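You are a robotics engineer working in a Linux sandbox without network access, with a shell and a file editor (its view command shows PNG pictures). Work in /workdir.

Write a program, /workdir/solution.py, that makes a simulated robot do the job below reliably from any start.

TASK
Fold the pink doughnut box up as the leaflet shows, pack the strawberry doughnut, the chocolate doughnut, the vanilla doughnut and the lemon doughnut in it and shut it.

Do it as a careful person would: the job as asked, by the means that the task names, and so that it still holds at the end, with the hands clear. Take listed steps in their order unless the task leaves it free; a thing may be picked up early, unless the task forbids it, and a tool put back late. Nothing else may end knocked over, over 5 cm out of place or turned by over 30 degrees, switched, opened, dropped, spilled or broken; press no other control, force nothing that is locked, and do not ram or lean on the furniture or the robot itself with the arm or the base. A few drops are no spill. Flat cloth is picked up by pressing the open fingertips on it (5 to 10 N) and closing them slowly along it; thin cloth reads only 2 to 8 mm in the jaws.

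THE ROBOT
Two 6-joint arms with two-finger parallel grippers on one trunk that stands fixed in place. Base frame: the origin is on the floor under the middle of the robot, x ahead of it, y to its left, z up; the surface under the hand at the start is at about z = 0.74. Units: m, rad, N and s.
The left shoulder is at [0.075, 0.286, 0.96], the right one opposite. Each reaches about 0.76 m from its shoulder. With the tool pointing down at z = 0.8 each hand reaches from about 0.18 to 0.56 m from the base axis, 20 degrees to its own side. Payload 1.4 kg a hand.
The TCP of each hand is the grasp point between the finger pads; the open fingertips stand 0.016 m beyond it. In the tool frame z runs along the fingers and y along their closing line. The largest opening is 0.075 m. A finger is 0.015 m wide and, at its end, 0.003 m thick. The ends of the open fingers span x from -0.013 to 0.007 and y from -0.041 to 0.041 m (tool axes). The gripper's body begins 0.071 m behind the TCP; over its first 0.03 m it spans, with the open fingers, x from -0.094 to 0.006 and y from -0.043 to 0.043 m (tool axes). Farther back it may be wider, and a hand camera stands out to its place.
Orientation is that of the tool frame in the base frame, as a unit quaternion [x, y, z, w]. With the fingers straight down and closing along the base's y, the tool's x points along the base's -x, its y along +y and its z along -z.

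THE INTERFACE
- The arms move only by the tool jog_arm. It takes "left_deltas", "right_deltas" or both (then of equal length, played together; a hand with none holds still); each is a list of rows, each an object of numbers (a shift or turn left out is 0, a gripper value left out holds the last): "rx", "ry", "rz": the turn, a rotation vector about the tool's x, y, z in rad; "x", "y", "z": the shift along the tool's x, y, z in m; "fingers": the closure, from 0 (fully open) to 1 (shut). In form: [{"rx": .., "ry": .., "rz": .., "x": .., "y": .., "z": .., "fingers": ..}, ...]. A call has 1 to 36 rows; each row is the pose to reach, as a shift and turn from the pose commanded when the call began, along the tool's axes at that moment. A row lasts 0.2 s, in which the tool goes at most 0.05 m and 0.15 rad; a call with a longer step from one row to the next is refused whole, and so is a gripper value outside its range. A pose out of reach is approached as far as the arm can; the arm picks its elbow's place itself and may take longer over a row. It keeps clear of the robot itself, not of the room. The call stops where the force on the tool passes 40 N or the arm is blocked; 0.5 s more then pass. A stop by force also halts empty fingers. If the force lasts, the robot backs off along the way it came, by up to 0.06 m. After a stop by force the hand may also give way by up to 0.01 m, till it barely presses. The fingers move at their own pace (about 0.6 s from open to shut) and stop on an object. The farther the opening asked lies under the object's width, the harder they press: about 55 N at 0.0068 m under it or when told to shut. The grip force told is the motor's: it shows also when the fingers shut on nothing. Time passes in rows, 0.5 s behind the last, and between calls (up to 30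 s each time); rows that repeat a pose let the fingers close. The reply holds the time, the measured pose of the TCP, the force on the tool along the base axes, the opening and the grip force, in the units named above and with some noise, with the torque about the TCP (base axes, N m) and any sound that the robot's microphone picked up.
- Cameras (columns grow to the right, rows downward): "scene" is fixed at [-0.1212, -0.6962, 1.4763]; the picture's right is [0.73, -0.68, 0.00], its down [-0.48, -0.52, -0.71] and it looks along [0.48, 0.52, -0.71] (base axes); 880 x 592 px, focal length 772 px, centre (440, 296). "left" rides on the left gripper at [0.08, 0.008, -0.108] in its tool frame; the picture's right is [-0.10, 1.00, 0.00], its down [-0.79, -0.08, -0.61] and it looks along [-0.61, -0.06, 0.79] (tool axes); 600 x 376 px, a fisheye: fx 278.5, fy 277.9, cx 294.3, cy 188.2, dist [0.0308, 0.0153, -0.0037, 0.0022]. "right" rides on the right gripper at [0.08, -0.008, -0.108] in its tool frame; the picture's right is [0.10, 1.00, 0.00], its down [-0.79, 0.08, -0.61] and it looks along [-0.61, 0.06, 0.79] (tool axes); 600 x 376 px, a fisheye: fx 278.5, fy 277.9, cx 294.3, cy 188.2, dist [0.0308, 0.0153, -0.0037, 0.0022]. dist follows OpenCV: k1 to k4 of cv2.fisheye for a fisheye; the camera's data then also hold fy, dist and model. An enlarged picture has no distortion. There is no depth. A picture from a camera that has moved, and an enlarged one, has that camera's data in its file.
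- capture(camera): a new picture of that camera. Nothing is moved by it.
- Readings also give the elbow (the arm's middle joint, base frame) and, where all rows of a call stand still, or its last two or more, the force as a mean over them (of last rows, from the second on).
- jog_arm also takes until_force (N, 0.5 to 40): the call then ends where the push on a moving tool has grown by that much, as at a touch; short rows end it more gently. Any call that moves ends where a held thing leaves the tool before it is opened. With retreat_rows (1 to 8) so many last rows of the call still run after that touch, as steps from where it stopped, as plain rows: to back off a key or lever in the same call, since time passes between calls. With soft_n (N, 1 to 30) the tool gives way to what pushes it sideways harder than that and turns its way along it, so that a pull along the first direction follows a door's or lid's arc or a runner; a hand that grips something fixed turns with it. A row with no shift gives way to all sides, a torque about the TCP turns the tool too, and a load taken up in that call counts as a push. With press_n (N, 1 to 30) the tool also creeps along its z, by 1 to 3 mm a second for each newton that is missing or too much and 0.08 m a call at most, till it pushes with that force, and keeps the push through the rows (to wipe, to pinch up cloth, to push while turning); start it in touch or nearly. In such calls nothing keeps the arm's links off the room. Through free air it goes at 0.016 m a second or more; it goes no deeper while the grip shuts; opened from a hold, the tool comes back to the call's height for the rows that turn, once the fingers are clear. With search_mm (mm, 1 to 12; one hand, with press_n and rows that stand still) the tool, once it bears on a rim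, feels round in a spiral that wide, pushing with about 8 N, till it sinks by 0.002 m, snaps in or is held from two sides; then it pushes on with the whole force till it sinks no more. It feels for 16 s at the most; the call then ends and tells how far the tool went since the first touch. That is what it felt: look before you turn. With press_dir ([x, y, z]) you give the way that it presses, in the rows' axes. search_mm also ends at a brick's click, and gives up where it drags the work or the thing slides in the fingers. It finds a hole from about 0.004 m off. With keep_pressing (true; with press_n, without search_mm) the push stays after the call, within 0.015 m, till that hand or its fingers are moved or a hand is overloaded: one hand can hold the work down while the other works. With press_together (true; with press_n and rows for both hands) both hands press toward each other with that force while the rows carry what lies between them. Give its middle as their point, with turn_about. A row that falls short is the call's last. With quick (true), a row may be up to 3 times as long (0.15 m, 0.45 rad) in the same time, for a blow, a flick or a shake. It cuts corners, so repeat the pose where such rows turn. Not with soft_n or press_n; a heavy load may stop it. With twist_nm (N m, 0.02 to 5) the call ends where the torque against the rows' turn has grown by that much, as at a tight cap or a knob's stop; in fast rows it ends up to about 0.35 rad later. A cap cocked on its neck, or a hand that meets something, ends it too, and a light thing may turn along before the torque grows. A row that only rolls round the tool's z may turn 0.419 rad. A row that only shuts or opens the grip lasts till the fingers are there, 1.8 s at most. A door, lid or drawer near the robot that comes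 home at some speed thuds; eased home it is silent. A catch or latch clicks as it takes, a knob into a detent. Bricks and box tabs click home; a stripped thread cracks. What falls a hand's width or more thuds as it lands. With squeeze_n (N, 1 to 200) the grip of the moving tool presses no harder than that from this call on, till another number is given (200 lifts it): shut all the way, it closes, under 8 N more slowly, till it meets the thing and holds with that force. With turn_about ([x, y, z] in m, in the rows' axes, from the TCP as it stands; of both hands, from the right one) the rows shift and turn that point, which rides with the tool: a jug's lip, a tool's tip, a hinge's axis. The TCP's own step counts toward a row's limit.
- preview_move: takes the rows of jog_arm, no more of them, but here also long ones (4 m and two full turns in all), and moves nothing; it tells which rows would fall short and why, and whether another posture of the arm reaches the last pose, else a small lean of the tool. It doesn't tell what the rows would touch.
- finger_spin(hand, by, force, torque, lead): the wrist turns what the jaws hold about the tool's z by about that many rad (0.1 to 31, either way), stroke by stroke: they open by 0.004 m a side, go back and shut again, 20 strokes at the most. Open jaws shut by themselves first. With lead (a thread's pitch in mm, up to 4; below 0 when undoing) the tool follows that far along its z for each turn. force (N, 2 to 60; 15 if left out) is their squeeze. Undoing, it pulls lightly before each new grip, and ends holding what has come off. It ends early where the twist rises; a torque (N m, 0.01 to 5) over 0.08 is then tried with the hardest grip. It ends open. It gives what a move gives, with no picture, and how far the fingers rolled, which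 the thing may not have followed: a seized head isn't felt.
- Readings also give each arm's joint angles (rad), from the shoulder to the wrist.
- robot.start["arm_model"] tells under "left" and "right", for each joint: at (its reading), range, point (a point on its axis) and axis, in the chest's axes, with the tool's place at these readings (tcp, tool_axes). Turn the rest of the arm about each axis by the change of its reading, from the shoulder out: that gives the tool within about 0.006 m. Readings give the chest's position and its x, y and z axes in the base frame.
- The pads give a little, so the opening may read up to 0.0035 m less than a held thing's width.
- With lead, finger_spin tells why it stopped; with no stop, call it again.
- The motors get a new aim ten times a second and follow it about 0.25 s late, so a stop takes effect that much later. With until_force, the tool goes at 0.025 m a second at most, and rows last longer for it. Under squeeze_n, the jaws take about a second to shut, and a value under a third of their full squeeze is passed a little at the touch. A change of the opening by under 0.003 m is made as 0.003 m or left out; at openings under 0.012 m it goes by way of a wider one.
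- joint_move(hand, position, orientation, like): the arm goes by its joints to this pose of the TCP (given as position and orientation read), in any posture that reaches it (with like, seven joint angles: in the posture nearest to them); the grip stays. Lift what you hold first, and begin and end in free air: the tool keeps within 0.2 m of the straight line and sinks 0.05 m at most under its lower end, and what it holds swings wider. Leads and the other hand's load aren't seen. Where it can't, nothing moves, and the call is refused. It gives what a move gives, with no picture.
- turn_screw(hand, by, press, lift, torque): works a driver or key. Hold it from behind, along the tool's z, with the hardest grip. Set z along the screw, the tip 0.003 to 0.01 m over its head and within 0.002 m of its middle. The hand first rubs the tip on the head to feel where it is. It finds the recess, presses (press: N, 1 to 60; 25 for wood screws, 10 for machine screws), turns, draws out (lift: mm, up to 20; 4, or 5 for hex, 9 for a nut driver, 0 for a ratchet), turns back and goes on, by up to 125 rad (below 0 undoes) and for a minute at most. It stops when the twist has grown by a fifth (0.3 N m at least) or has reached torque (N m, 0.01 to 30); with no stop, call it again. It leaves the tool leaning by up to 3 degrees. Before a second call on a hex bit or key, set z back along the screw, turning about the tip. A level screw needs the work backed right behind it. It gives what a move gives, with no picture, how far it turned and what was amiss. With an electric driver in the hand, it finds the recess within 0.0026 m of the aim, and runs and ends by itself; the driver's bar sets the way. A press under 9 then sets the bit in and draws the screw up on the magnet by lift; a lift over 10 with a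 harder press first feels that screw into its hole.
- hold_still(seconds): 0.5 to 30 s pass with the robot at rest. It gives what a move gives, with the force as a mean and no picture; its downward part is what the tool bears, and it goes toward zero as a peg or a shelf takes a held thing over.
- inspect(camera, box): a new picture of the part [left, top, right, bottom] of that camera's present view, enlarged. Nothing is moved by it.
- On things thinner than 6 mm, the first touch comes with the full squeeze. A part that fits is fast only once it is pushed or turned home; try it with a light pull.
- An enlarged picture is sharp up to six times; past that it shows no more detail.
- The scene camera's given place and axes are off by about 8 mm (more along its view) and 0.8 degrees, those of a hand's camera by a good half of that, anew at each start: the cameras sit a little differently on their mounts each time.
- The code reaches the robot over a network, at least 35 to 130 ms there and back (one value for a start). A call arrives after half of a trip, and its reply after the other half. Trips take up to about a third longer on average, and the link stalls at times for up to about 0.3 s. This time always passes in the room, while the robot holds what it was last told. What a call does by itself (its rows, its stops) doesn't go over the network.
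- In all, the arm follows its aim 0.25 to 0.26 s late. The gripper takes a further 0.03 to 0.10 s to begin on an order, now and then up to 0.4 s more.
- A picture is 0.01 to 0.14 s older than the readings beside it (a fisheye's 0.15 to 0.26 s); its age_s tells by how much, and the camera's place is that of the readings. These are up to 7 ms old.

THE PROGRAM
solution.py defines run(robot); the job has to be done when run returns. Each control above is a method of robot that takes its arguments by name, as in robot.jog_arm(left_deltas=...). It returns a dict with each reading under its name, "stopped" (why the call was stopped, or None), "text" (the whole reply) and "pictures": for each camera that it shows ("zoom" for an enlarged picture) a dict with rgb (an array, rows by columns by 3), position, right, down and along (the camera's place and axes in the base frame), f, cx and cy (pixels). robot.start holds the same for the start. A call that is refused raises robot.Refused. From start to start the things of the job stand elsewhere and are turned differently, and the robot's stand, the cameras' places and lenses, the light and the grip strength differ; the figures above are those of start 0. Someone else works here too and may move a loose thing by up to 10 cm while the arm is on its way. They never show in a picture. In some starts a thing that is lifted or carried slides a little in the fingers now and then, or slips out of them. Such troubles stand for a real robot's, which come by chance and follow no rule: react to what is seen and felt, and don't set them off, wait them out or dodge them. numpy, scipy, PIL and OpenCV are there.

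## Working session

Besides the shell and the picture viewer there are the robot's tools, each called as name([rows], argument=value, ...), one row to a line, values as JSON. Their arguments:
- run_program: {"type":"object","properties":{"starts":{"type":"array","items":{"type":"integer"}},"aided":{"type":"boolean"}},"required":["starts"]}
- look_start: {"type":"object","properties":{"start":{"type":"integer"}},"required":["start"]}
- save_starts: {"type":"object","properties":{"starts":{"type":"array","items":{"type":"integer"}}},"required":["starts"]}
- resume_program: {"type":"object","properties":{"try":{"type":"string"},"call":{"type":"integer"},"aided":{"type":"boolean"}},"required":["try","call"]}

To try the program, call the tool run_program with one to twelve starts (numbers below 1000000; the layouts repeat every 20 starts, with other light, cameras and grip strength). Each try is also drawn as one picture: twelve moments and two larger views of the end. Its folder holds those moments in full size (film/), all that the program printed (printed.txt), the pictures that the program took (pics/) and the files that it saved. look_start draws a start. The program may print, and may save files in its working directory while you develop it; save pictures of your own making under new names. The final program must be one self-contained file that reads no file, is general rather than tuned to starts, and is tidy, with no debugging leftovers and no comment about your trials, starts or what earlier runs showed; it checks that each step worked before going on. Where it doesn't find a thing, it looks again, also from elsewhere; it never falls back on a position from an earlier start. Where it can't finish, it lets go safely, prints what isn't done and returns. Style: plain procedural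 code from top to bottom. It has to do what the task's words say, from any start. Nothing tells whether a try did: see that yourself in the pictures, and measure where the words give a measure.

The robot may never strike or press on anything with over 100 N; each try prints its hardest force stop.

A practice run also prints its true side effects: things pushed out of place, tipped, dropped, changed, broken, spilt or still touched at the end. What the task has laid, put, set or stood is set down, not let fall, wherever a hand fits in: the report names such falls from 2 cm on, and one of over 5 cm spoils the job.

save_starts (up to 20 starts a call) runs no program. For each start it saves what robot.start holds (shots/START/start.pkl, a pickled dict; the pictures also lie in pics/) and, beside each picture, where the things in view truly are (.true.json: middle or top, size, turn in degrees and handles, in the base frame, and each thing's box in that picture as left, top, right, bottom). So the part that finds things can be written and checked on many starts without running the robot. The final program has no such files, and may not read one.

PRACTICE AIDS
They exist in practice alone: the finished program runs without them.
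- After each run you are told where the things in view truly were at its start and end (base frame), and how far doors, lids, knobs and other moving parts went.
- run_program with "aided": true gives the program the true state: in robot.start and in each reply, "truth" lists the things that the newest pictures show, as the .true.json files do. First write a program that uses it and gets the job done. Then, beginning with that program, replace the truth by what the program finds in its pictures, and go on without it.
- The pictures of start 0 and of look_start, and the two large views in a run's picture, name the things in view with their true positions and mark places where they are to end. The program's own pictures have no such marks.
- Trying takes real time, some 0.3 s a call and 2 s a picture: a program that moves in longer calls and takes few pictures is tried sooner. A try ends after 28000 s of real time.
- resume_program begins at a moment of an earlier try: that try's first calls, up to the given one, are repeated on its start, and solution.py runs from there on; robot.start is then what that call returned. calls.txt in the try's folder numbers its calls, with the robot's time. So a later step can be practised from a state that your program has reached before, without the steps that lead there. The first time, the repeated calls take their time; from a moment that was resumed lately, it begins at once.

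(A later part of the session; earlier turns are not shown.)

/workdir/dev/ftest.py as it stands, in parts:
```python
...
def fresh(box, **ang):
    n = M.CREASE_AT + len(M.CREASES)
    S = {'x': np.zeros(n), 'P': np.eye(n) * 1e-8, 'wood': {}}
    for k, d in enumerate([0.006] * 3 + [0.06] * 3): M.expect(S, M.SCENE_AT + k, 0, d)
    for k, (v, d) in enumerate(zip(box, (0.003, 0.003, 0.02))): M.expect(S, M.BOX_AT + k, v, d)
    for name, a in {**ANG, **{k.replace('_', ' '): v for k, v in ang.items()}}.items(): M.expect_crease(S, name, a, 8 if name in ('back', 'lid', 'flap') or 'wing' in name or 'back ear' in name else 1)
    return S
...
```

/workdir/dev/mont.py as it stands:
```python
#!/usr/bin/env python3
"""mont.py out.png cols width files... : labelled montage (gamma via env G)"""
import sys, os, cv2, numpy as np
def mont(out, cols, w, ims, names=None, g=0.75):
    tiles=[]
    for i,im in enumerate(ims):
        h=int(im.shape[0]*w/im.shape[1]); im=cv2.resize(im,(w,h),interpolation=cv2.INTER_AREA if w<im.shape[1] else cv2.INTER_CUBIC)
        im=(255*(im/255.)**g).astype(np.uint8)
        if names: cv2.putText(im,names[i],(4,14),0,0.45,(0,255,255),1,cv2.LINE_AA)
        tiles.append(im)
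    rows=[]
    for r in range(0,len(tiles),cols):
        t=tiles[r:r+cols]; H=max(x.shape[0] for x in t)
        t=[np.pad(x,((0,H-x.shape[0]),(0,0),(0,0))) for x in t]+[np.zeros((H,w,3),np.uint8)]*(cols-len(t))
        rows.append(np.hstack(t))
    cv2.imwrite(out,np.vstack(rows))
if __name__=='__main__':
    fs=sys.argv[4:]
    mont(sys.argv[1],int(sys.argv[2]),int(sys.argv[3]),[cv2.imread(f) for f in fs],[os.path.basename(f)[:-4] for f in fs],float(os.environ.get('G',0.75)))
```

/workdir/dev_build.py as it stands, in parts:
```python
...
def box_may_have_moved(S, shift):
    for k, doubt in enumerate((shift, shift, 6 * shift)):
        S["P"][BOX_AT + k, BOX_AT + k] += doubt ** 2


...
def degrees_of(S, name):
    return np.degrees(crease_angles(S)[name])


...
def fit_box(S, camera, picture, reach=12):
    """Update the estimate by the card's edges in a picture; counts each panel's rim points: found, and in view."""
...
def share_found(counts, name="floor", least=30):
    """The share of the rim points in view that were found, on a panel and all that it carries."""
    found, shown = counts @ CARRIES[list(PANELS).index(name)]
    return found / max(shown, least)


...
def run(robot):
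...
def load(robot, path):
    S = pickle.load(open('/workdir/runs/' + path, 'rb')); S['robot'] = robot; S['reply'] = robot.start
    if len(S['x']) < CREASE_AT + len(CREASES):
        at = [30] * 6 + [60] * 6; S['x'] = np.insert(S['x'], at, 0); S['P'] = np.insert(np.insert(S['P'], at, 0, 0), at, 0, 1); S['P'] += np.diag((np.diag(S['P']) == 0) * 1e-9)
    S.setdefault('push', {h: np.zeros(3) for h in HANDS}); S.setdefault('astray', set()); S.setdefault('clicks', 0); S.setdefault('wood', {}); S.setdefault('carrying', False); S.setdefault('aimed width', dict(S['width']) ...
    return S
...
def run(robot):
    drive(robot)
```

View /workdir/m.png

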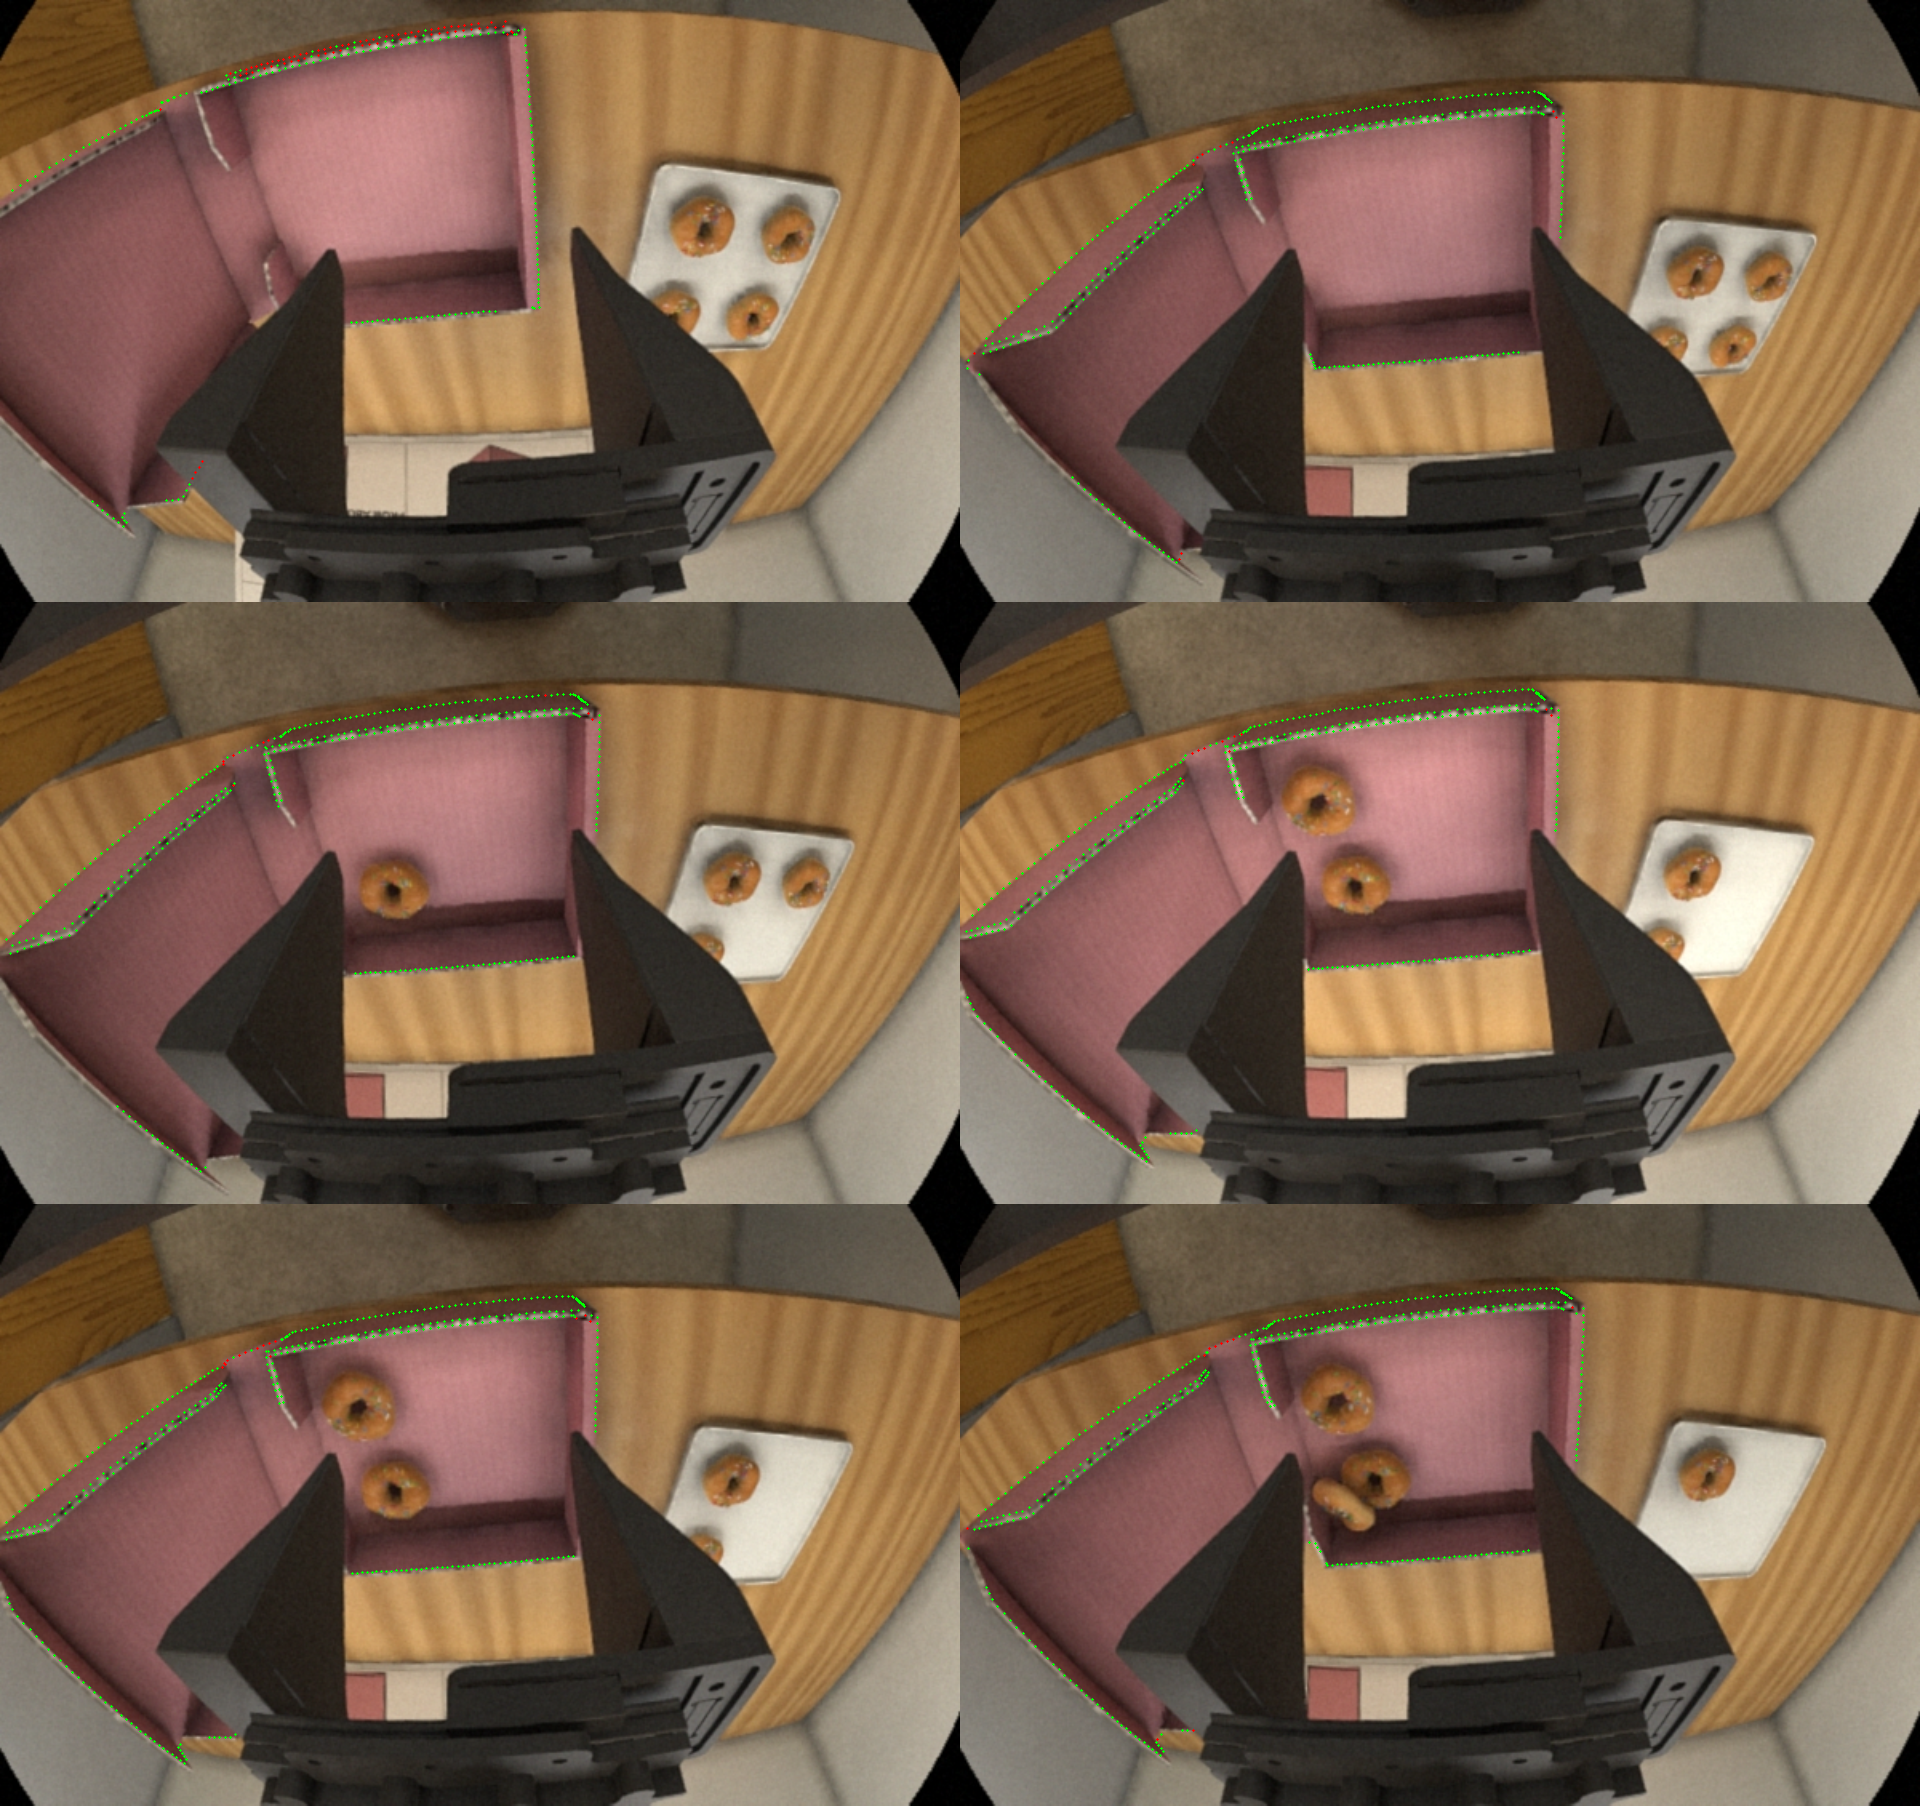

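```bash
cd /workdir && P=runs/102_start121/pics; ls $P | grep png | tail -42 | tr '\n' ' '; cat runs/102_start121/printed.txt | cut -c1-220; python3 dev/mont.py m.png 3 640 $(ls $P/*.png | awk -F/ '{split($NF,a,"_"); if (a[1]>=528 && a[1]<=585) print}' | head -12)
```

```text
461_left.png 463_left.png 465_left.png 471_left.png 477_left.png 479_left.png 481_left.png 489_left.png 495_left.png 497_left.png 499_left.png 507_left.png 514_left.png 516_left.png 518_left.png 524_left.png 530_left.png 534_right.png 535_left.png 552_left.png 558_left.png 561_left.png 579_left.png 580_left.png 585_left.png 588_right.png 589_left.png 605_left.png 611_left.png 615_left.png 632_left.png 633_left.png 638_left.png 641_right.png 642_left.png 658_left.png 664_left.png 668_left.png 669_left.png 670_left.png 676_left.png 681_left.png Move cut short at 77 s: right hand out of reach, approached as far as the arm can: row 3 (row 3: the arm would meet the robot's body; short by 0.009 m and 0.07 rad)
Move cut short at 83 s: right hand out of reach, approached as far as the arm can: row 3 (row 3: the arm would meet the robot's body; short by 0.01 m and 0.07 rad)
Move cut short at 88 s: right hand out of reach, approached as far as the arm can: row 3 (row 3: the arm would meet the robot's body; short by 0.009 m and 0.07 rad)
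Move cut short at 94 s: right hand out of reach, approached as far as the arm can: row 3 (row 3: the arm would meet the robot's body; short by 0.01 m and 0.07 rad)
Move cut short at 100 s: right hand out of reach, approached as far as the arm can: row 3 (row 3: the arm would meet the robot's body; short by 0.01 m and 0.07 rad)
Move cut short at 106 s: right hand out of reach, approached as far as the arm can: row 3 (row 3: the arm would meet the robot's body; short by 0.01 m and 0.07 rad)
Move cut short at 504 s: left hand out of reach, approached as far as the arm can: row 1 (row 1: the arm can't take that pose from this posture; short by 0.0 m and 0.052 rad)
Not done: shut the lid
```

View /workdir/m.png

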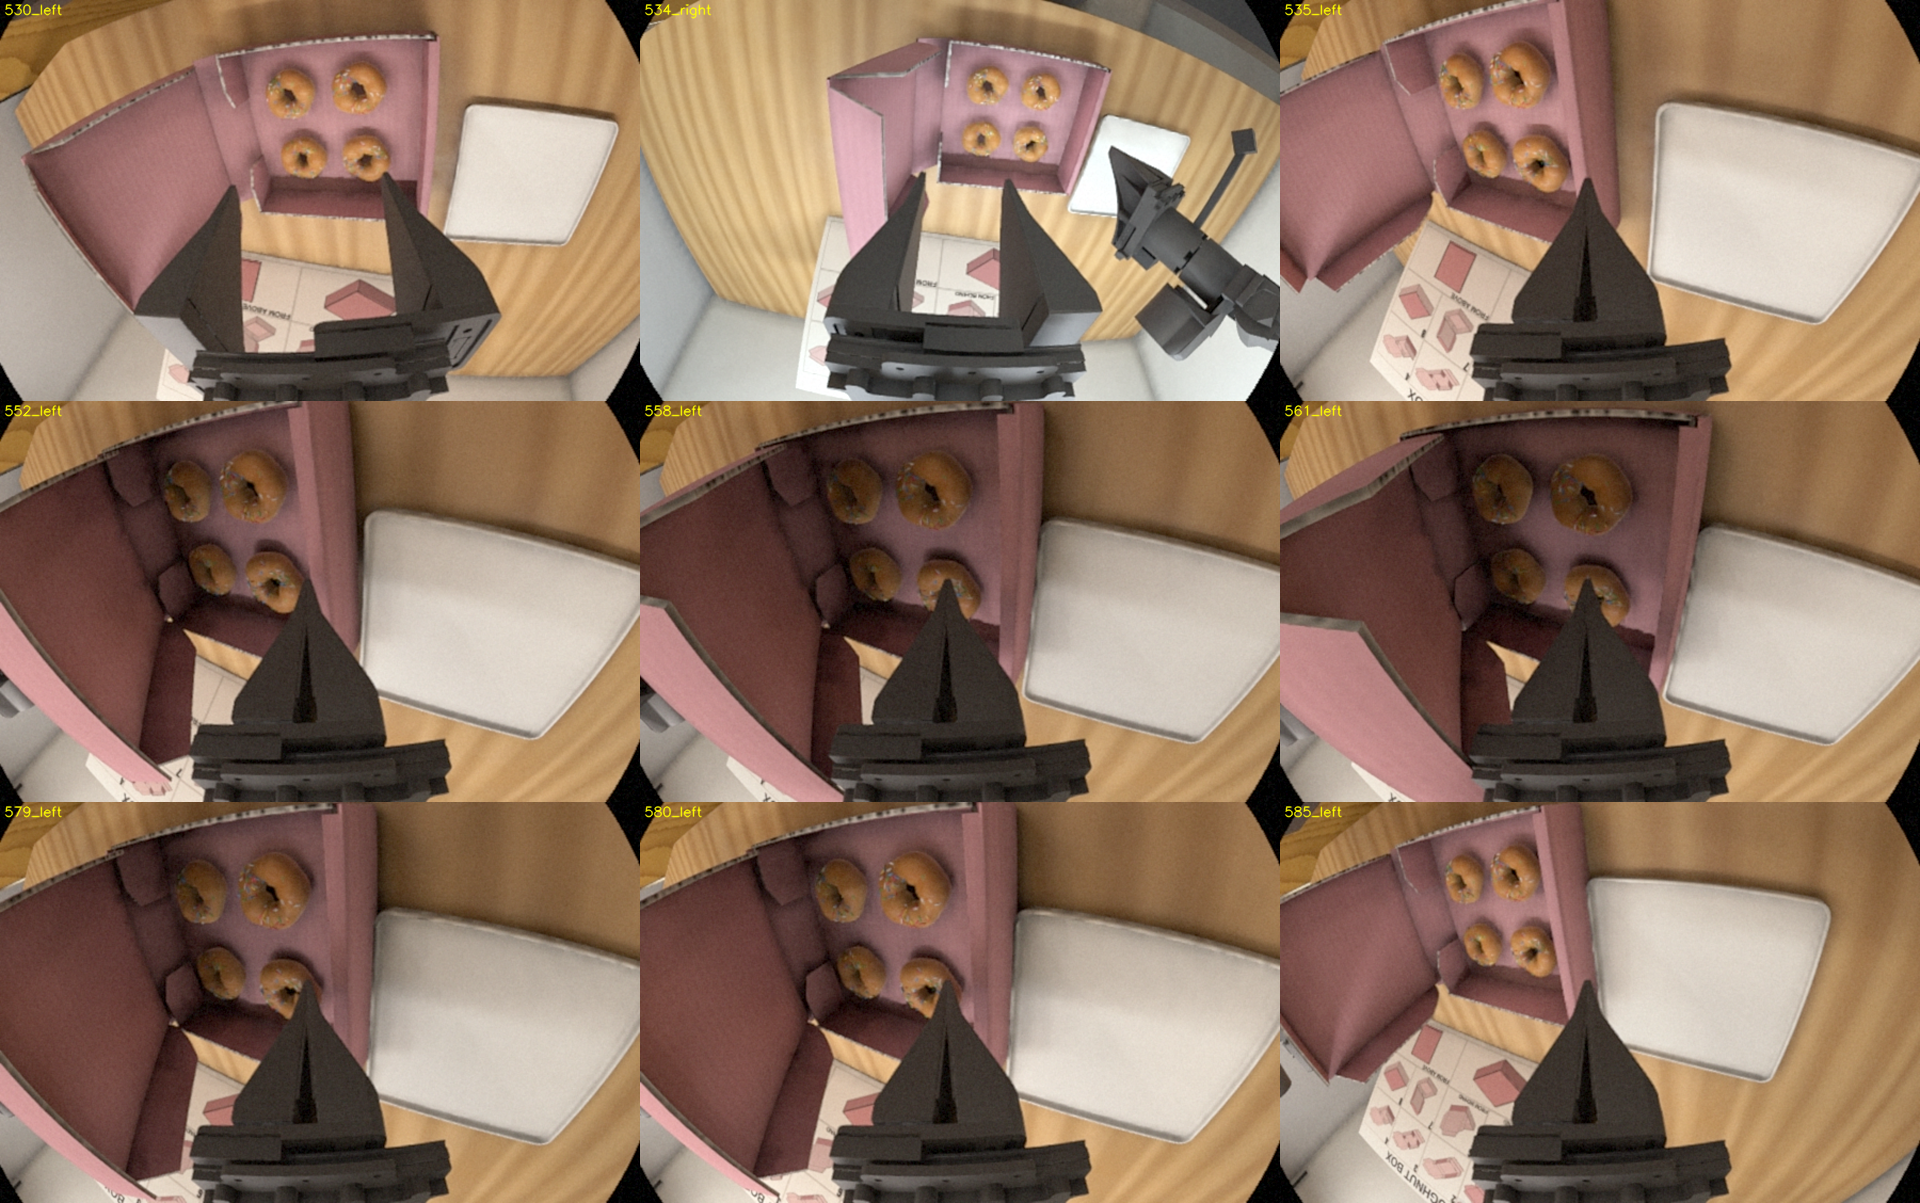

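```bash
cd /workdir && for s in 123 127 165; do ls runs/102_start$s/pics | grep png | tail -12 | tr '\n' ' '; echo; done; python3 - <<'EOF'
import glob, subprocess
fs = []
for s in (123, 127, 165):
    L = sorted(glob.glob('/workdir/runs/102_start%d/pics/*.png' % s))
    k = max(i for i, f in enumerate(L) if 'right' in f)
    fs += L[k + 1:k + 4]
fs += ['/workdir/runs/102_start121/pics/%s_left.png' % n for n in (535, 552, 558)]
subprocess.run(['python3', 'dev/mont.py', 'm.png', '3', '640'] + fs)
EOF
```

```text
497_left.png 499_left.png 501_left.png 509_left.png 515_left.png 519_right.png 520_left.png 537_left.png 543_left.png 546_left.png 564_left.png 570_left.png 
498_left.png 500_left.png 502_left.png 508_left.png 514_left.png 518_right.png 519_left.png 536_left.png 542_left.png 545_left.png 563_left.png 569_left.png 
458_left.png 461_left.png 463_left.png 469_left.png 475_left.png 479_right.png 480_left.png 497_left.png 503_left.png 506_left.png 524_left.png 530_left.png 
```

View /workdir/m.png

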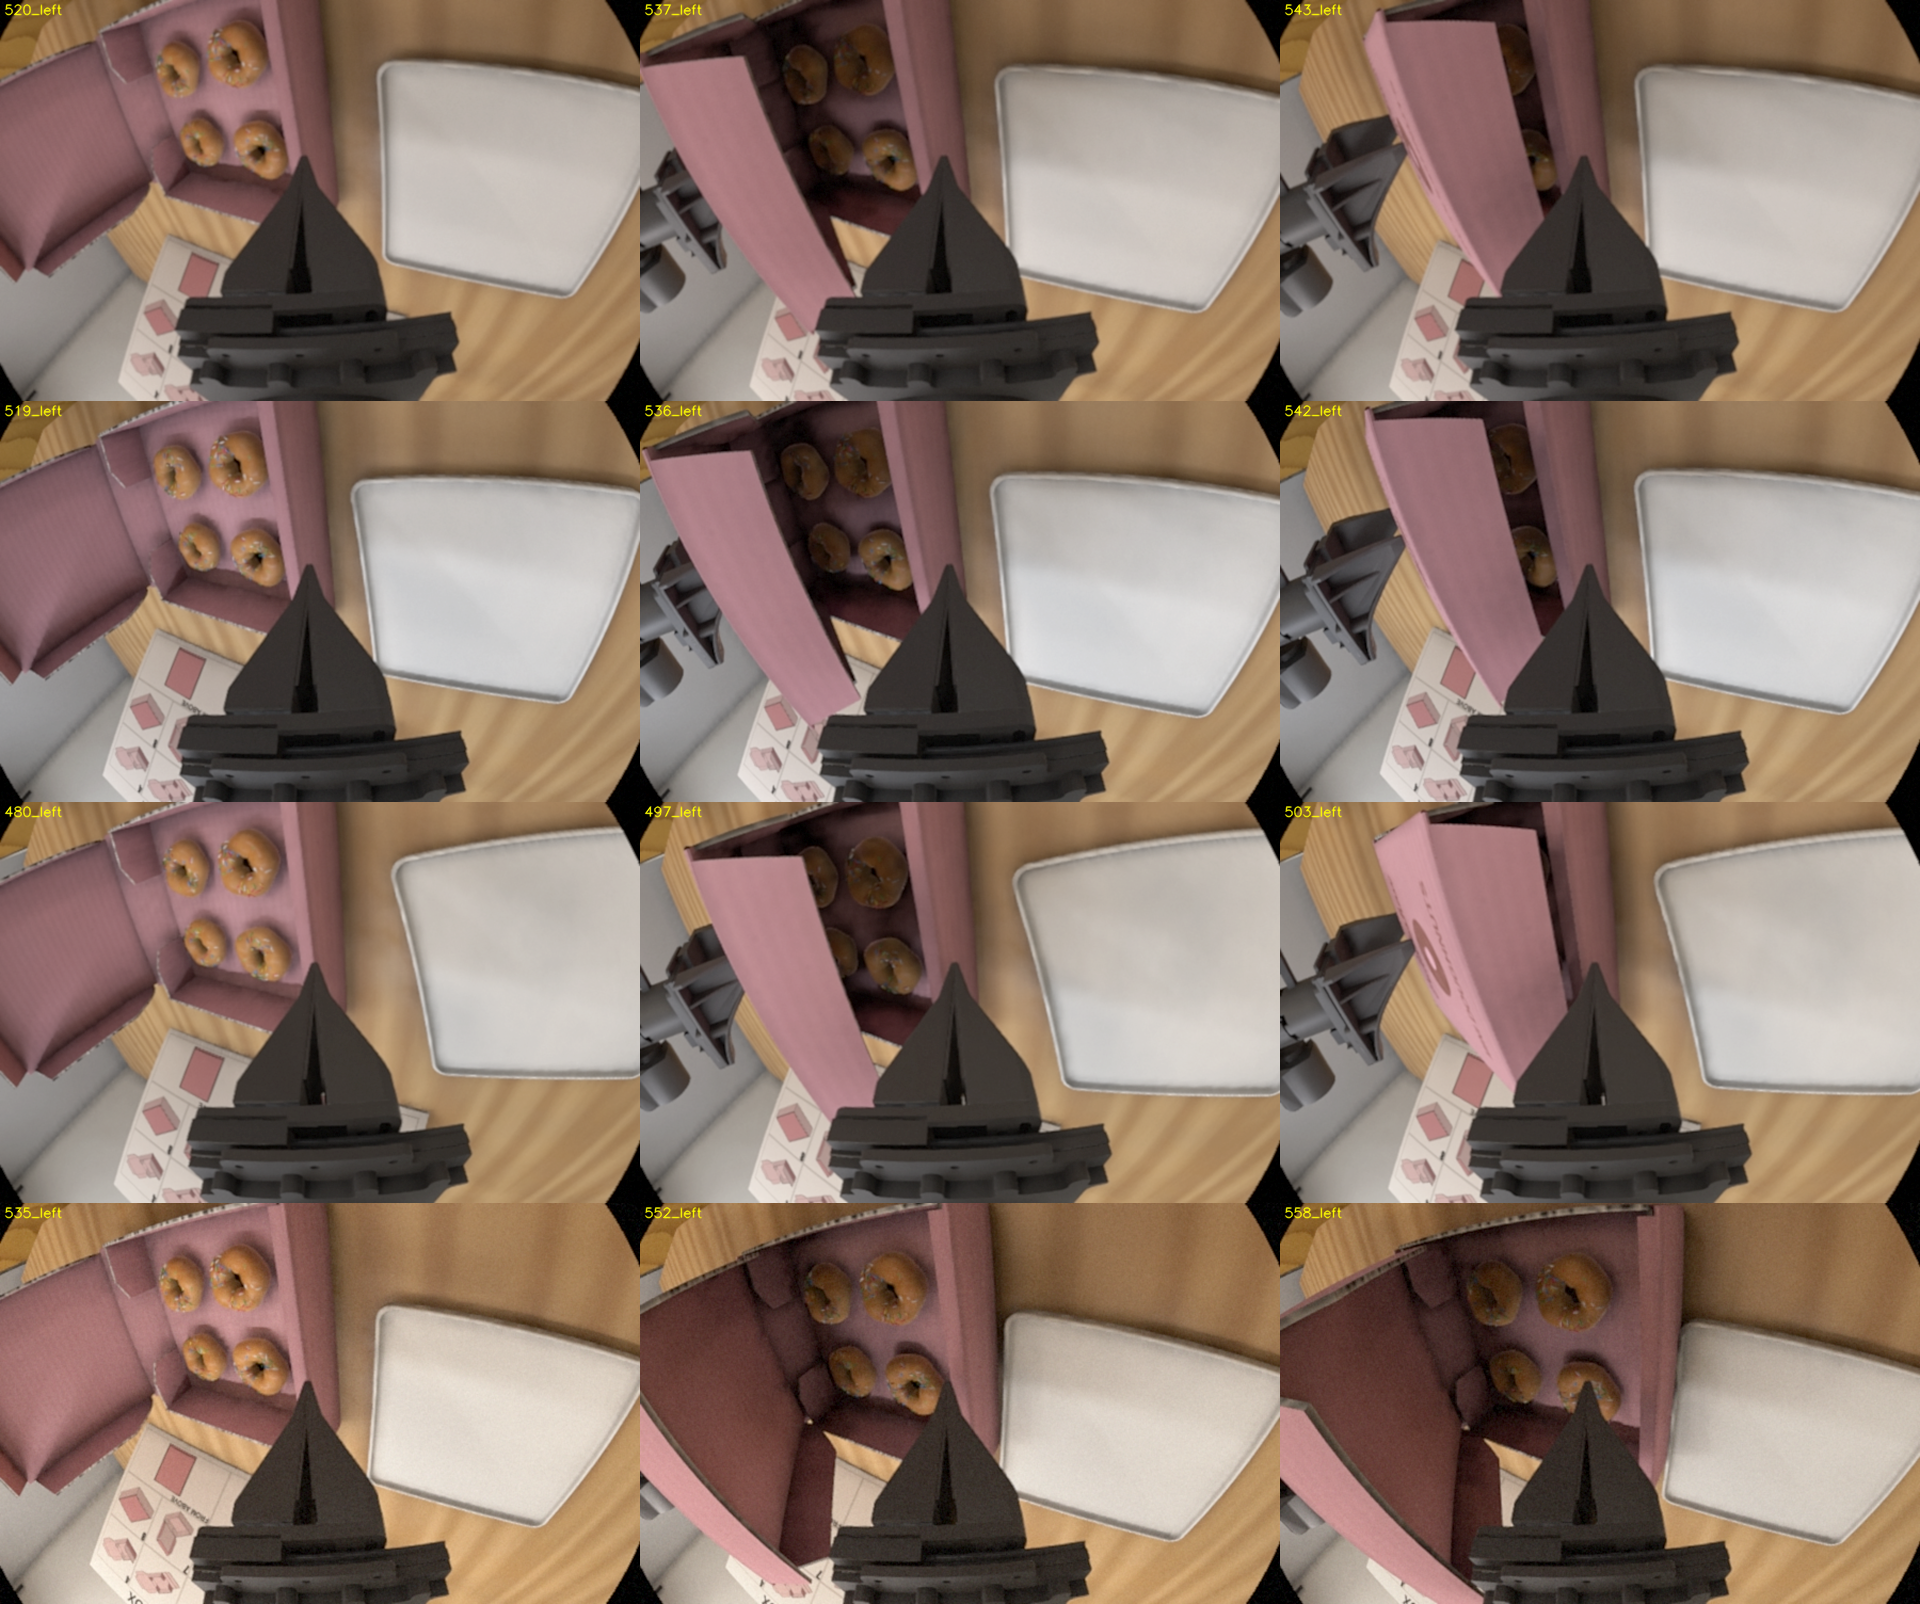

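```bash
cd /workdir && cat > a.py <<'EOF'
import sys; sys.path.insert(0, 'dev')
from ftest import *
P = 'runs/102_start121/pics/'
out = []
for n in ('535_left', '552_left', '558_left', '561_left', '579_left', '605_left'):
    p = load(P + n + '.png')
    im = p['rgb'][:, :330].astype(np.float32) / 255
    im = np.uint8(255 * np.clip(im / 0.7, 0, 1) ** 0.55)
    out.append(cv2.resize(im[..., ::-1], None, fx=2, fy=2, interpolation=cv2.INTER_CUBIC))
cv2.imwrite('m.png', np.vstack([np.hstack(out[:3]), np.hstack(out[3:])]))
for n, back, lid in (('530_left', 45, 33), ('534_right', 45, 33), ('535_left', 45, 33), ('552_left', 75, 45), ('558_left', 75, 48), ('585_left', 45, 40)):
    p = load(P + n + '.png')
    best = None
    for y in np.arange(-0.22, -0.04, 0.03):
        S = fresh((0.355, y, 0.0), back=back, lid=lid); M.box_may_have_moved(S, 0.01); Pp = S['P'].copy()
        for _ in range(2):
            S['P'] = Pp.copy(); c = M.fit_box(S, 'scene', {**p, "free of robot": np.s_[:135, 190:500]}, 40)
        if best is None or c[0].sum() > best[0][0].sum(): best = c, S
    c, S = best
    print(n, '%.2f' % M.share_found(c), np.round(S['x'][M.BOX_AT:M.BOX_AT + 3], 3).tolist(), {n: '%d/%d' % tuple(c[:, k]) for k, n in enumerate(M.PANELS) if c[1, k] and ('wing' in n or 'lid' in n)}, {n: round(M.degrees_of(S, n)) for n in M.CREASES if n in ('back', 'lid', 'flap') or 'wing' in n or 'back ear' in n})
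EOF
python3 a.py
```

```text
530_left 0.95 [0.359, -0.123, 0.057] {'lid': '2/6', 'near wing': '120/123'} {'back': 50, 'lid': 31, 'flap': 79, 'near back ear': 81, 'near wing': 88, 'far back ear': 89, 'far wing': 86}
534_right 0.94 [0.36, -0.125, 0.031] {'lid': '36/36', 'near wing': '102/105', 'far wing': '7/11'} {'back': 47, 'lid': 32, 'flap': 71, 'near back ear': 91, 'near wing': 88, 'far back ear': 85, 'far wing': 83}
535_left 0.99 [0.348, -0.152, -0.023] {'lid': '3/4', 'near wing': '24/24', 'far wing': '51/51'} {'back': 46, 'lid': 35, 'flap': 79, 'near back ear': 85, 'near wing': 90, 'far back ear': 91, 'far wing': 78}
552_left 0.49 [0.355, -0.103, 0.018] {'near wing': '0/2', 'far wing': '1/5'} {'back': 78, 'lid': 47, 'flap': 75, 'near back ear': 85, 'near wing': 86, 'far back ear': 85, 'far wing': 86}
558_left 0.60 [0.354, -0.082, -0.03] {'near wing': '16/17', 'far wing': '0/2'} {'back': 81, 'lid': 52, 'flap': 70, 'near back ear': 85, 'near wing': 86, 'far back ear': 85, 'far wing': 86}
585_left 0.88 [0.355, -0.04, -0.059] {'lid': '2/3', 'near wing': '27/32', 'far wing': '39/40'} {'back': 59, 'lid': 37, 'flap': 80, 'near back ear': 85, 'near wing': 90, 'far back ear': 90, 'far wing': 74}
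```

View /workdir/m.png

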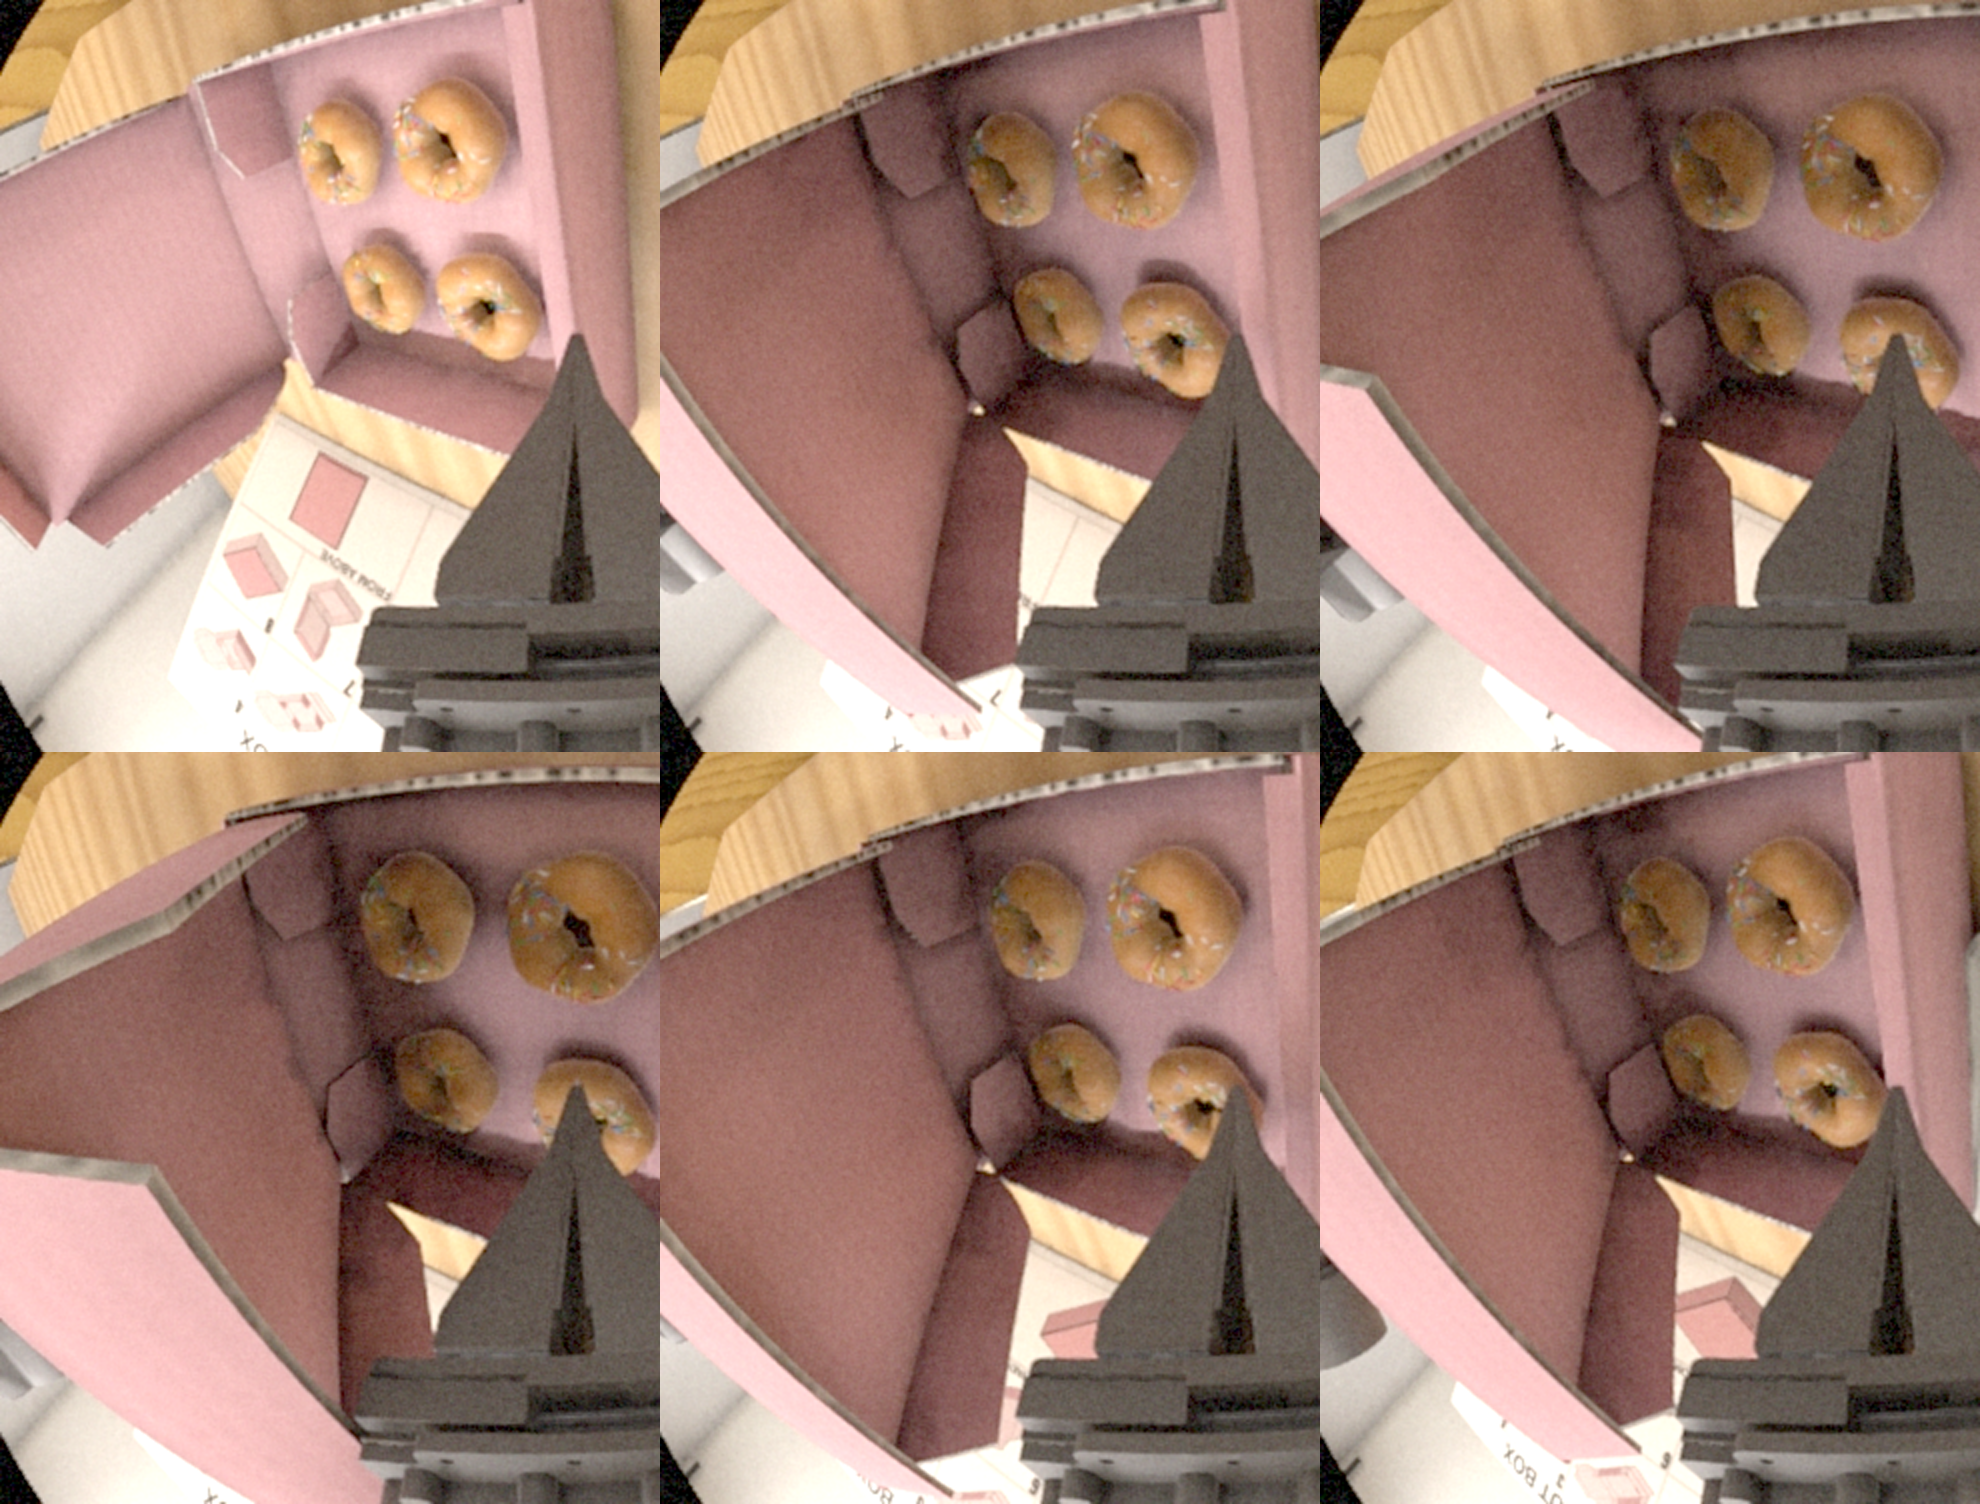

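```bash
cd /workdir && grep -H "lid back far wing" runs/0[5-9]*/printed.txt | sed 's/runs.//; s/.printed.txt//' | sed -E 's/(back [0-9]+\/[0-9]+ )//; s/\[.*//' | cut -c1-170 | tail -50; grep -H "^far wing \[" runs/0[6-9]*/printed.txt | sed 's/runs.//; s/.printed.txt//' | tail -40; ls runs/102_start121/pics | grep png | tr '\n' ' '
```

```text
060_start0:579 lid back far wing near lid far wing 0.77 56/89 13/19 inner 92/102 top 87/78 flap -13/-68 lid 27/28 
060_start0:617 lid back far wing near lid far wing 0.75 43/76 1/6 inner 92/102 top 87/78 flap -15/-68 lid 21/30 
060_start0:626 lid back far wing near lid far wing 0.72 64/123 9/36 inner 92/102 top 87/78 flap -16/-68 
060_start0:636 lid back far wing near lid far wing 0.65 58/113 26/50 inner 92/102 top 87/78 flap -17/-68 lid 24/30 
060_start0:681 lid back far wing near lid far wing 0.64 81/116 2/15 inner 92/103 top 87/78 flap -32/-68 lid 10/30 
060_start0:691 lid back far wing near lid far wing 0.64 58/126 12/35 inner 92/103 top 87/78 flap -32/-68 
060_start0:701 lid back far wing near lid far wing 0.60 70/123 14/50 inner 92/103 top 87/78 flap -31/-68 lid 10/30 
060_start0:732 lid back far wing near lid far wing 0.55 46/78 0/6 inner 92/103 top 86/78 flap -36/-68 lid 13/30 
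060_start0:741 lid back far wing search lid far wing 0.51 73/179 13/64 inner 92/103 top 86/78 flap -36/-68 lid 13/30 
060_start0:764 lid back far wing search lid far wing 0.33 24/126 13/49 inner 92/103 top 86/78 flap -36/-68 lid 13/30 
060_start0:799 lid back far wing search lid far wing 0.47 39/77 0/2 inner 92/103 top 86/78 flap -36/-68 lid 13/30 
060_start0:824 lid back far wing search lid far wing 0.52 63/151 4/36 inner 92/103 top 86/78 flap -36/-68 lid 13/30 
060_start0:848 lid back far wing search lid far wing 0.43 44/96 1/40 inner 92/103 top 86/78 flap -36/-68 lid 13/30 
060_start0:883 lid back far wing near lid far wing 0.60 72/104 0/1 inner 92/103 top 86/78 flap -31/-68 lid 4/30 
060_start0:892 lid back far wing search lid far wing 0.44 34/122 7/40 inner 92/103 top 86/78 flap -31/-68 lid 4/30 
060_start0:918 lid back far wing search lid far wing 0.27 27/120 5/46 inner 92/103 top 86/78 flap -31/-68 lid 4/30 
061_start0:526 lid back far wing near 0.99 72/73 20/20 inner 92/103 top 88/77 lid 35/36 
061_start0:556 lid back far wing near 0.98 71/74 13/13 inner 92/103 top 87/77 lid 36/38 
061_start0:576 lid back far wing near 0.99 70/71 12/12 inner 91/104 top 87/77 lid 35/36 
061_start0:606 lid back far wing near 0.99 78/79 15/15 inner 91/104 top 87/77 lid 34/36 
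070_start8:633 lid back far wing near 0.98 61/64 10/10 top 77/81 
070_start8:663 lid back far wing near 0.98 62/64 8/8 top 77/81 
070_start8:703 lid back far wing near 0.98 62/65 8/8 top 77/80 
071_start8:632 lid back far wing near far wing 0.80 47/78 5/36 top 77/81 lid 34/36 
071_start8:646 lid back far wing near lid far wing 0.76 39/76 6/39 top 77/81 lid 35/36 
071_start8:673 lid back far wing near lid far wing 0.69 43/87 6/50 top 77/81 lid 35/36 
071_start8:725 lid back far wing near 1.00 78/78 36/36 top 77/81 lid 35/36 far wing 68/67 
071_start8:765 lid back far wing near 0.99 82/83 36/36 top 77/80 lid 34/35 
072_start13:564 lid back far wing near 1.00 83/83 39/39 inner 102/98 top 78/82 lid 34/35 far wing 66/66 
072_start13:604 lid back far wing near 0.99 88/88 39/39 inner 102/100 top 78/81 lid 34/35 far wing 88/88 
072_start17:545 lid back far wing near 1.00 76/76 33/33 inner 102/99 top 78/82 lid 34/35 far wing 67/67 
072_start17:583 lid back far wing near 0.99 78/78 33/33 top 78/80 lid 34/36 far wing 89/89 
072_start19:558 lid back far wing near 0.99 72/72 27/27 lid 33/34 
072_start19:590 lid back far wing near 0.98 98/98 48/48  
076_start115:674 lid back far wing near 0.99 81/81 37/37 inner 102/98 top 78/83 lid 33/35 far wing 71/72 
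076_start115:711 lid back far wing near 0.99 87/88 40/41 inner 102/98 top 77/82 lid 35/37 far wing 89/89 
076_start9:598 lid back far wing near far wing 0.83 89/121 43/75 inner 102/98 top 78/83 lid 36/36 
076_start9:632 lid back far wing near 0.92 83/96 35/48 inner 102/98 top 77/83 lid 35/35 
080_start110:624 lid back far wing near 0.96 75/76 32/32 inner 102/99 top 78/82 lid 32/32 far wing 65/67 
080_start110:655 lid back far wing near 0.97 78/79 32/33 inner 102/99 top 78/82 lid 31/31 far wing 89/89 
060_start0:far wing [0.352, -0.123, -0.029] (-1, 0, 15) -0.11013923650301966 125.0
060_start0:far wing [0.33, -0.125, -0.3] (-1, 20, 15) 61.12632164804509 153.0
060_start0:far wing [0.33, -0.13, -0.3] (-1, 20, 15) 58.35906714424939 153.0
060_start0:far wing [0.345, -0.131, -0.246] (-1, 0, 0) 0.0 116.66666666666667
060_start0:far wing [0.336, -0.136, -0.229] (-1, 0, 0) 0.0 116.66666666666667
061_start0:far wing [0.351, -0.133, -0.01] (-1, 0, 0) -0.11692083888115547 116.6588719440746
061_start0:far wing [0.351, -0.135, -0.016] (1, 42, 0) 91.55332671442154 156.0
061_start0:far wing [0.35, -0.135, -0.005] (1, 42, 0) 93.30438627407396 156.0
070_start8:far wing [0.348, -0.129, 0.005] (-1, 0, 0) 0.08707241652487026 116.67247149443499
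070_start8:far wing [0.33, -0.13, -0.3] (-1, 20, 15) 67.9528767012324 153.0
071_start8:far wing [0.349, -0.131, 0.006] (-1, 0, 0) 11.404777626762057 117.42698517511748
071_start8:far wing [0.33, -0.133, -0.3] (-1, 28, 0) 86.17520418415586 151.34501361227706
072_start13:far wing [0.346, -0.113, -0.005] (-1, 0, 0) 0.04219803595444853 116.66947986906364
072_start13:far wing [0.33, -0.113, -0.3] (-1, 28, 0) 84.07908888189998 151.20527259212668
072_start17:far wing [0.347, -0.117, 0.017] (-1, 0, 0) 0.03764342538963677 116.6691762283593
072_start17:far wing [0.33, -0.117, -0.3] (-1, 20, 0) 66.94201402629957 153.0
072_start19:far wing [0.345, -0.2, -0.003] (-1, 0, 0) 0.03640011056281561 108.33818668140837
072_start19:far wing [0.346, -0.201, 0.001] (1, 42, -15) 79.52949094985712 156.0
076_start115:far wing [0.34, -0.099, 0.004] (-1, 0, 0) -0.0341165095747577 125.0
076_start115:far wing [0.33, -0.098, -0.3] (-1, 20, 0) 77.18579185434817 153.0
076_start9:far wing [0.345, -0.13, -0.17] (-1, 0, 0) 0.08018379751443928 125.0
076_start9:far wing [0.342, -0.128, -0.159] (1, 42, -15) 96.70112122415928 156.0
080_start110:far wing [0.347, -0.114, 0.013] (-1, 0, 0) 0.05496433136130233 116.67033095542409
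080_start110:far wing [0.349, -0.115, 0.019] (1, 42, -15) 89.3629346232871 156.0
000_left.png 000_right.png 000_scene.png 004_right.png 005_zoom.png 007_right.png 010_right.png 011_zoom.png 013_right.png 025_right.png 037_right.png 051_right.png 057_right.png 063_right.png 069_right.png 075_right.png 081_right.png 087_right.png 099_right.png 110_right.png 121_right.png 140_right.png 142_right.png 161_right.png 167_left.png 168_zoom.png 170_left.png 172_left.png 173_zoom.png 176_left.png 180_right.png 191_right.png 194_right.png 205_right.png 212_right.png 223_right.png 225_right.png 236_right.png 242_right.png 251_right.png 261_right.png 266_left.png 303_right.png 326_right.png 341_right.png 360_right.png 362_right.png 372_right.png 375_right.png 384_right.png 388_right.png 391_right.png 400_right.png 403_right.png 412_right.png 416_right.png 418_right.png 428_right.png 432_right.png 434_right.png 453_right.png 458_left.png 461_left.png 463_left.png 465_left.png 471_left.png 477_left.png 479_left.png 481_left.png 489_left.png 495_left.png 497_left.png 499_left.png 507_left.png 514_left.png 516_left.png 518_left.png 524_left.png 530_left.png 534_right.png 535_left.png 552_left.png 558_left.png 561_left.png 579_left.png 580_left.png 585_left.png 588_right.png 589_left.png 605_left.png 611_left.png 615_left.png 632_left.png 633_left.png 638_left.png 641_right.png 642_left.png 658_left.png 664_left.png 668_left.png 669_left.png 670_left.png 676_left.png 681_left.png 
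```

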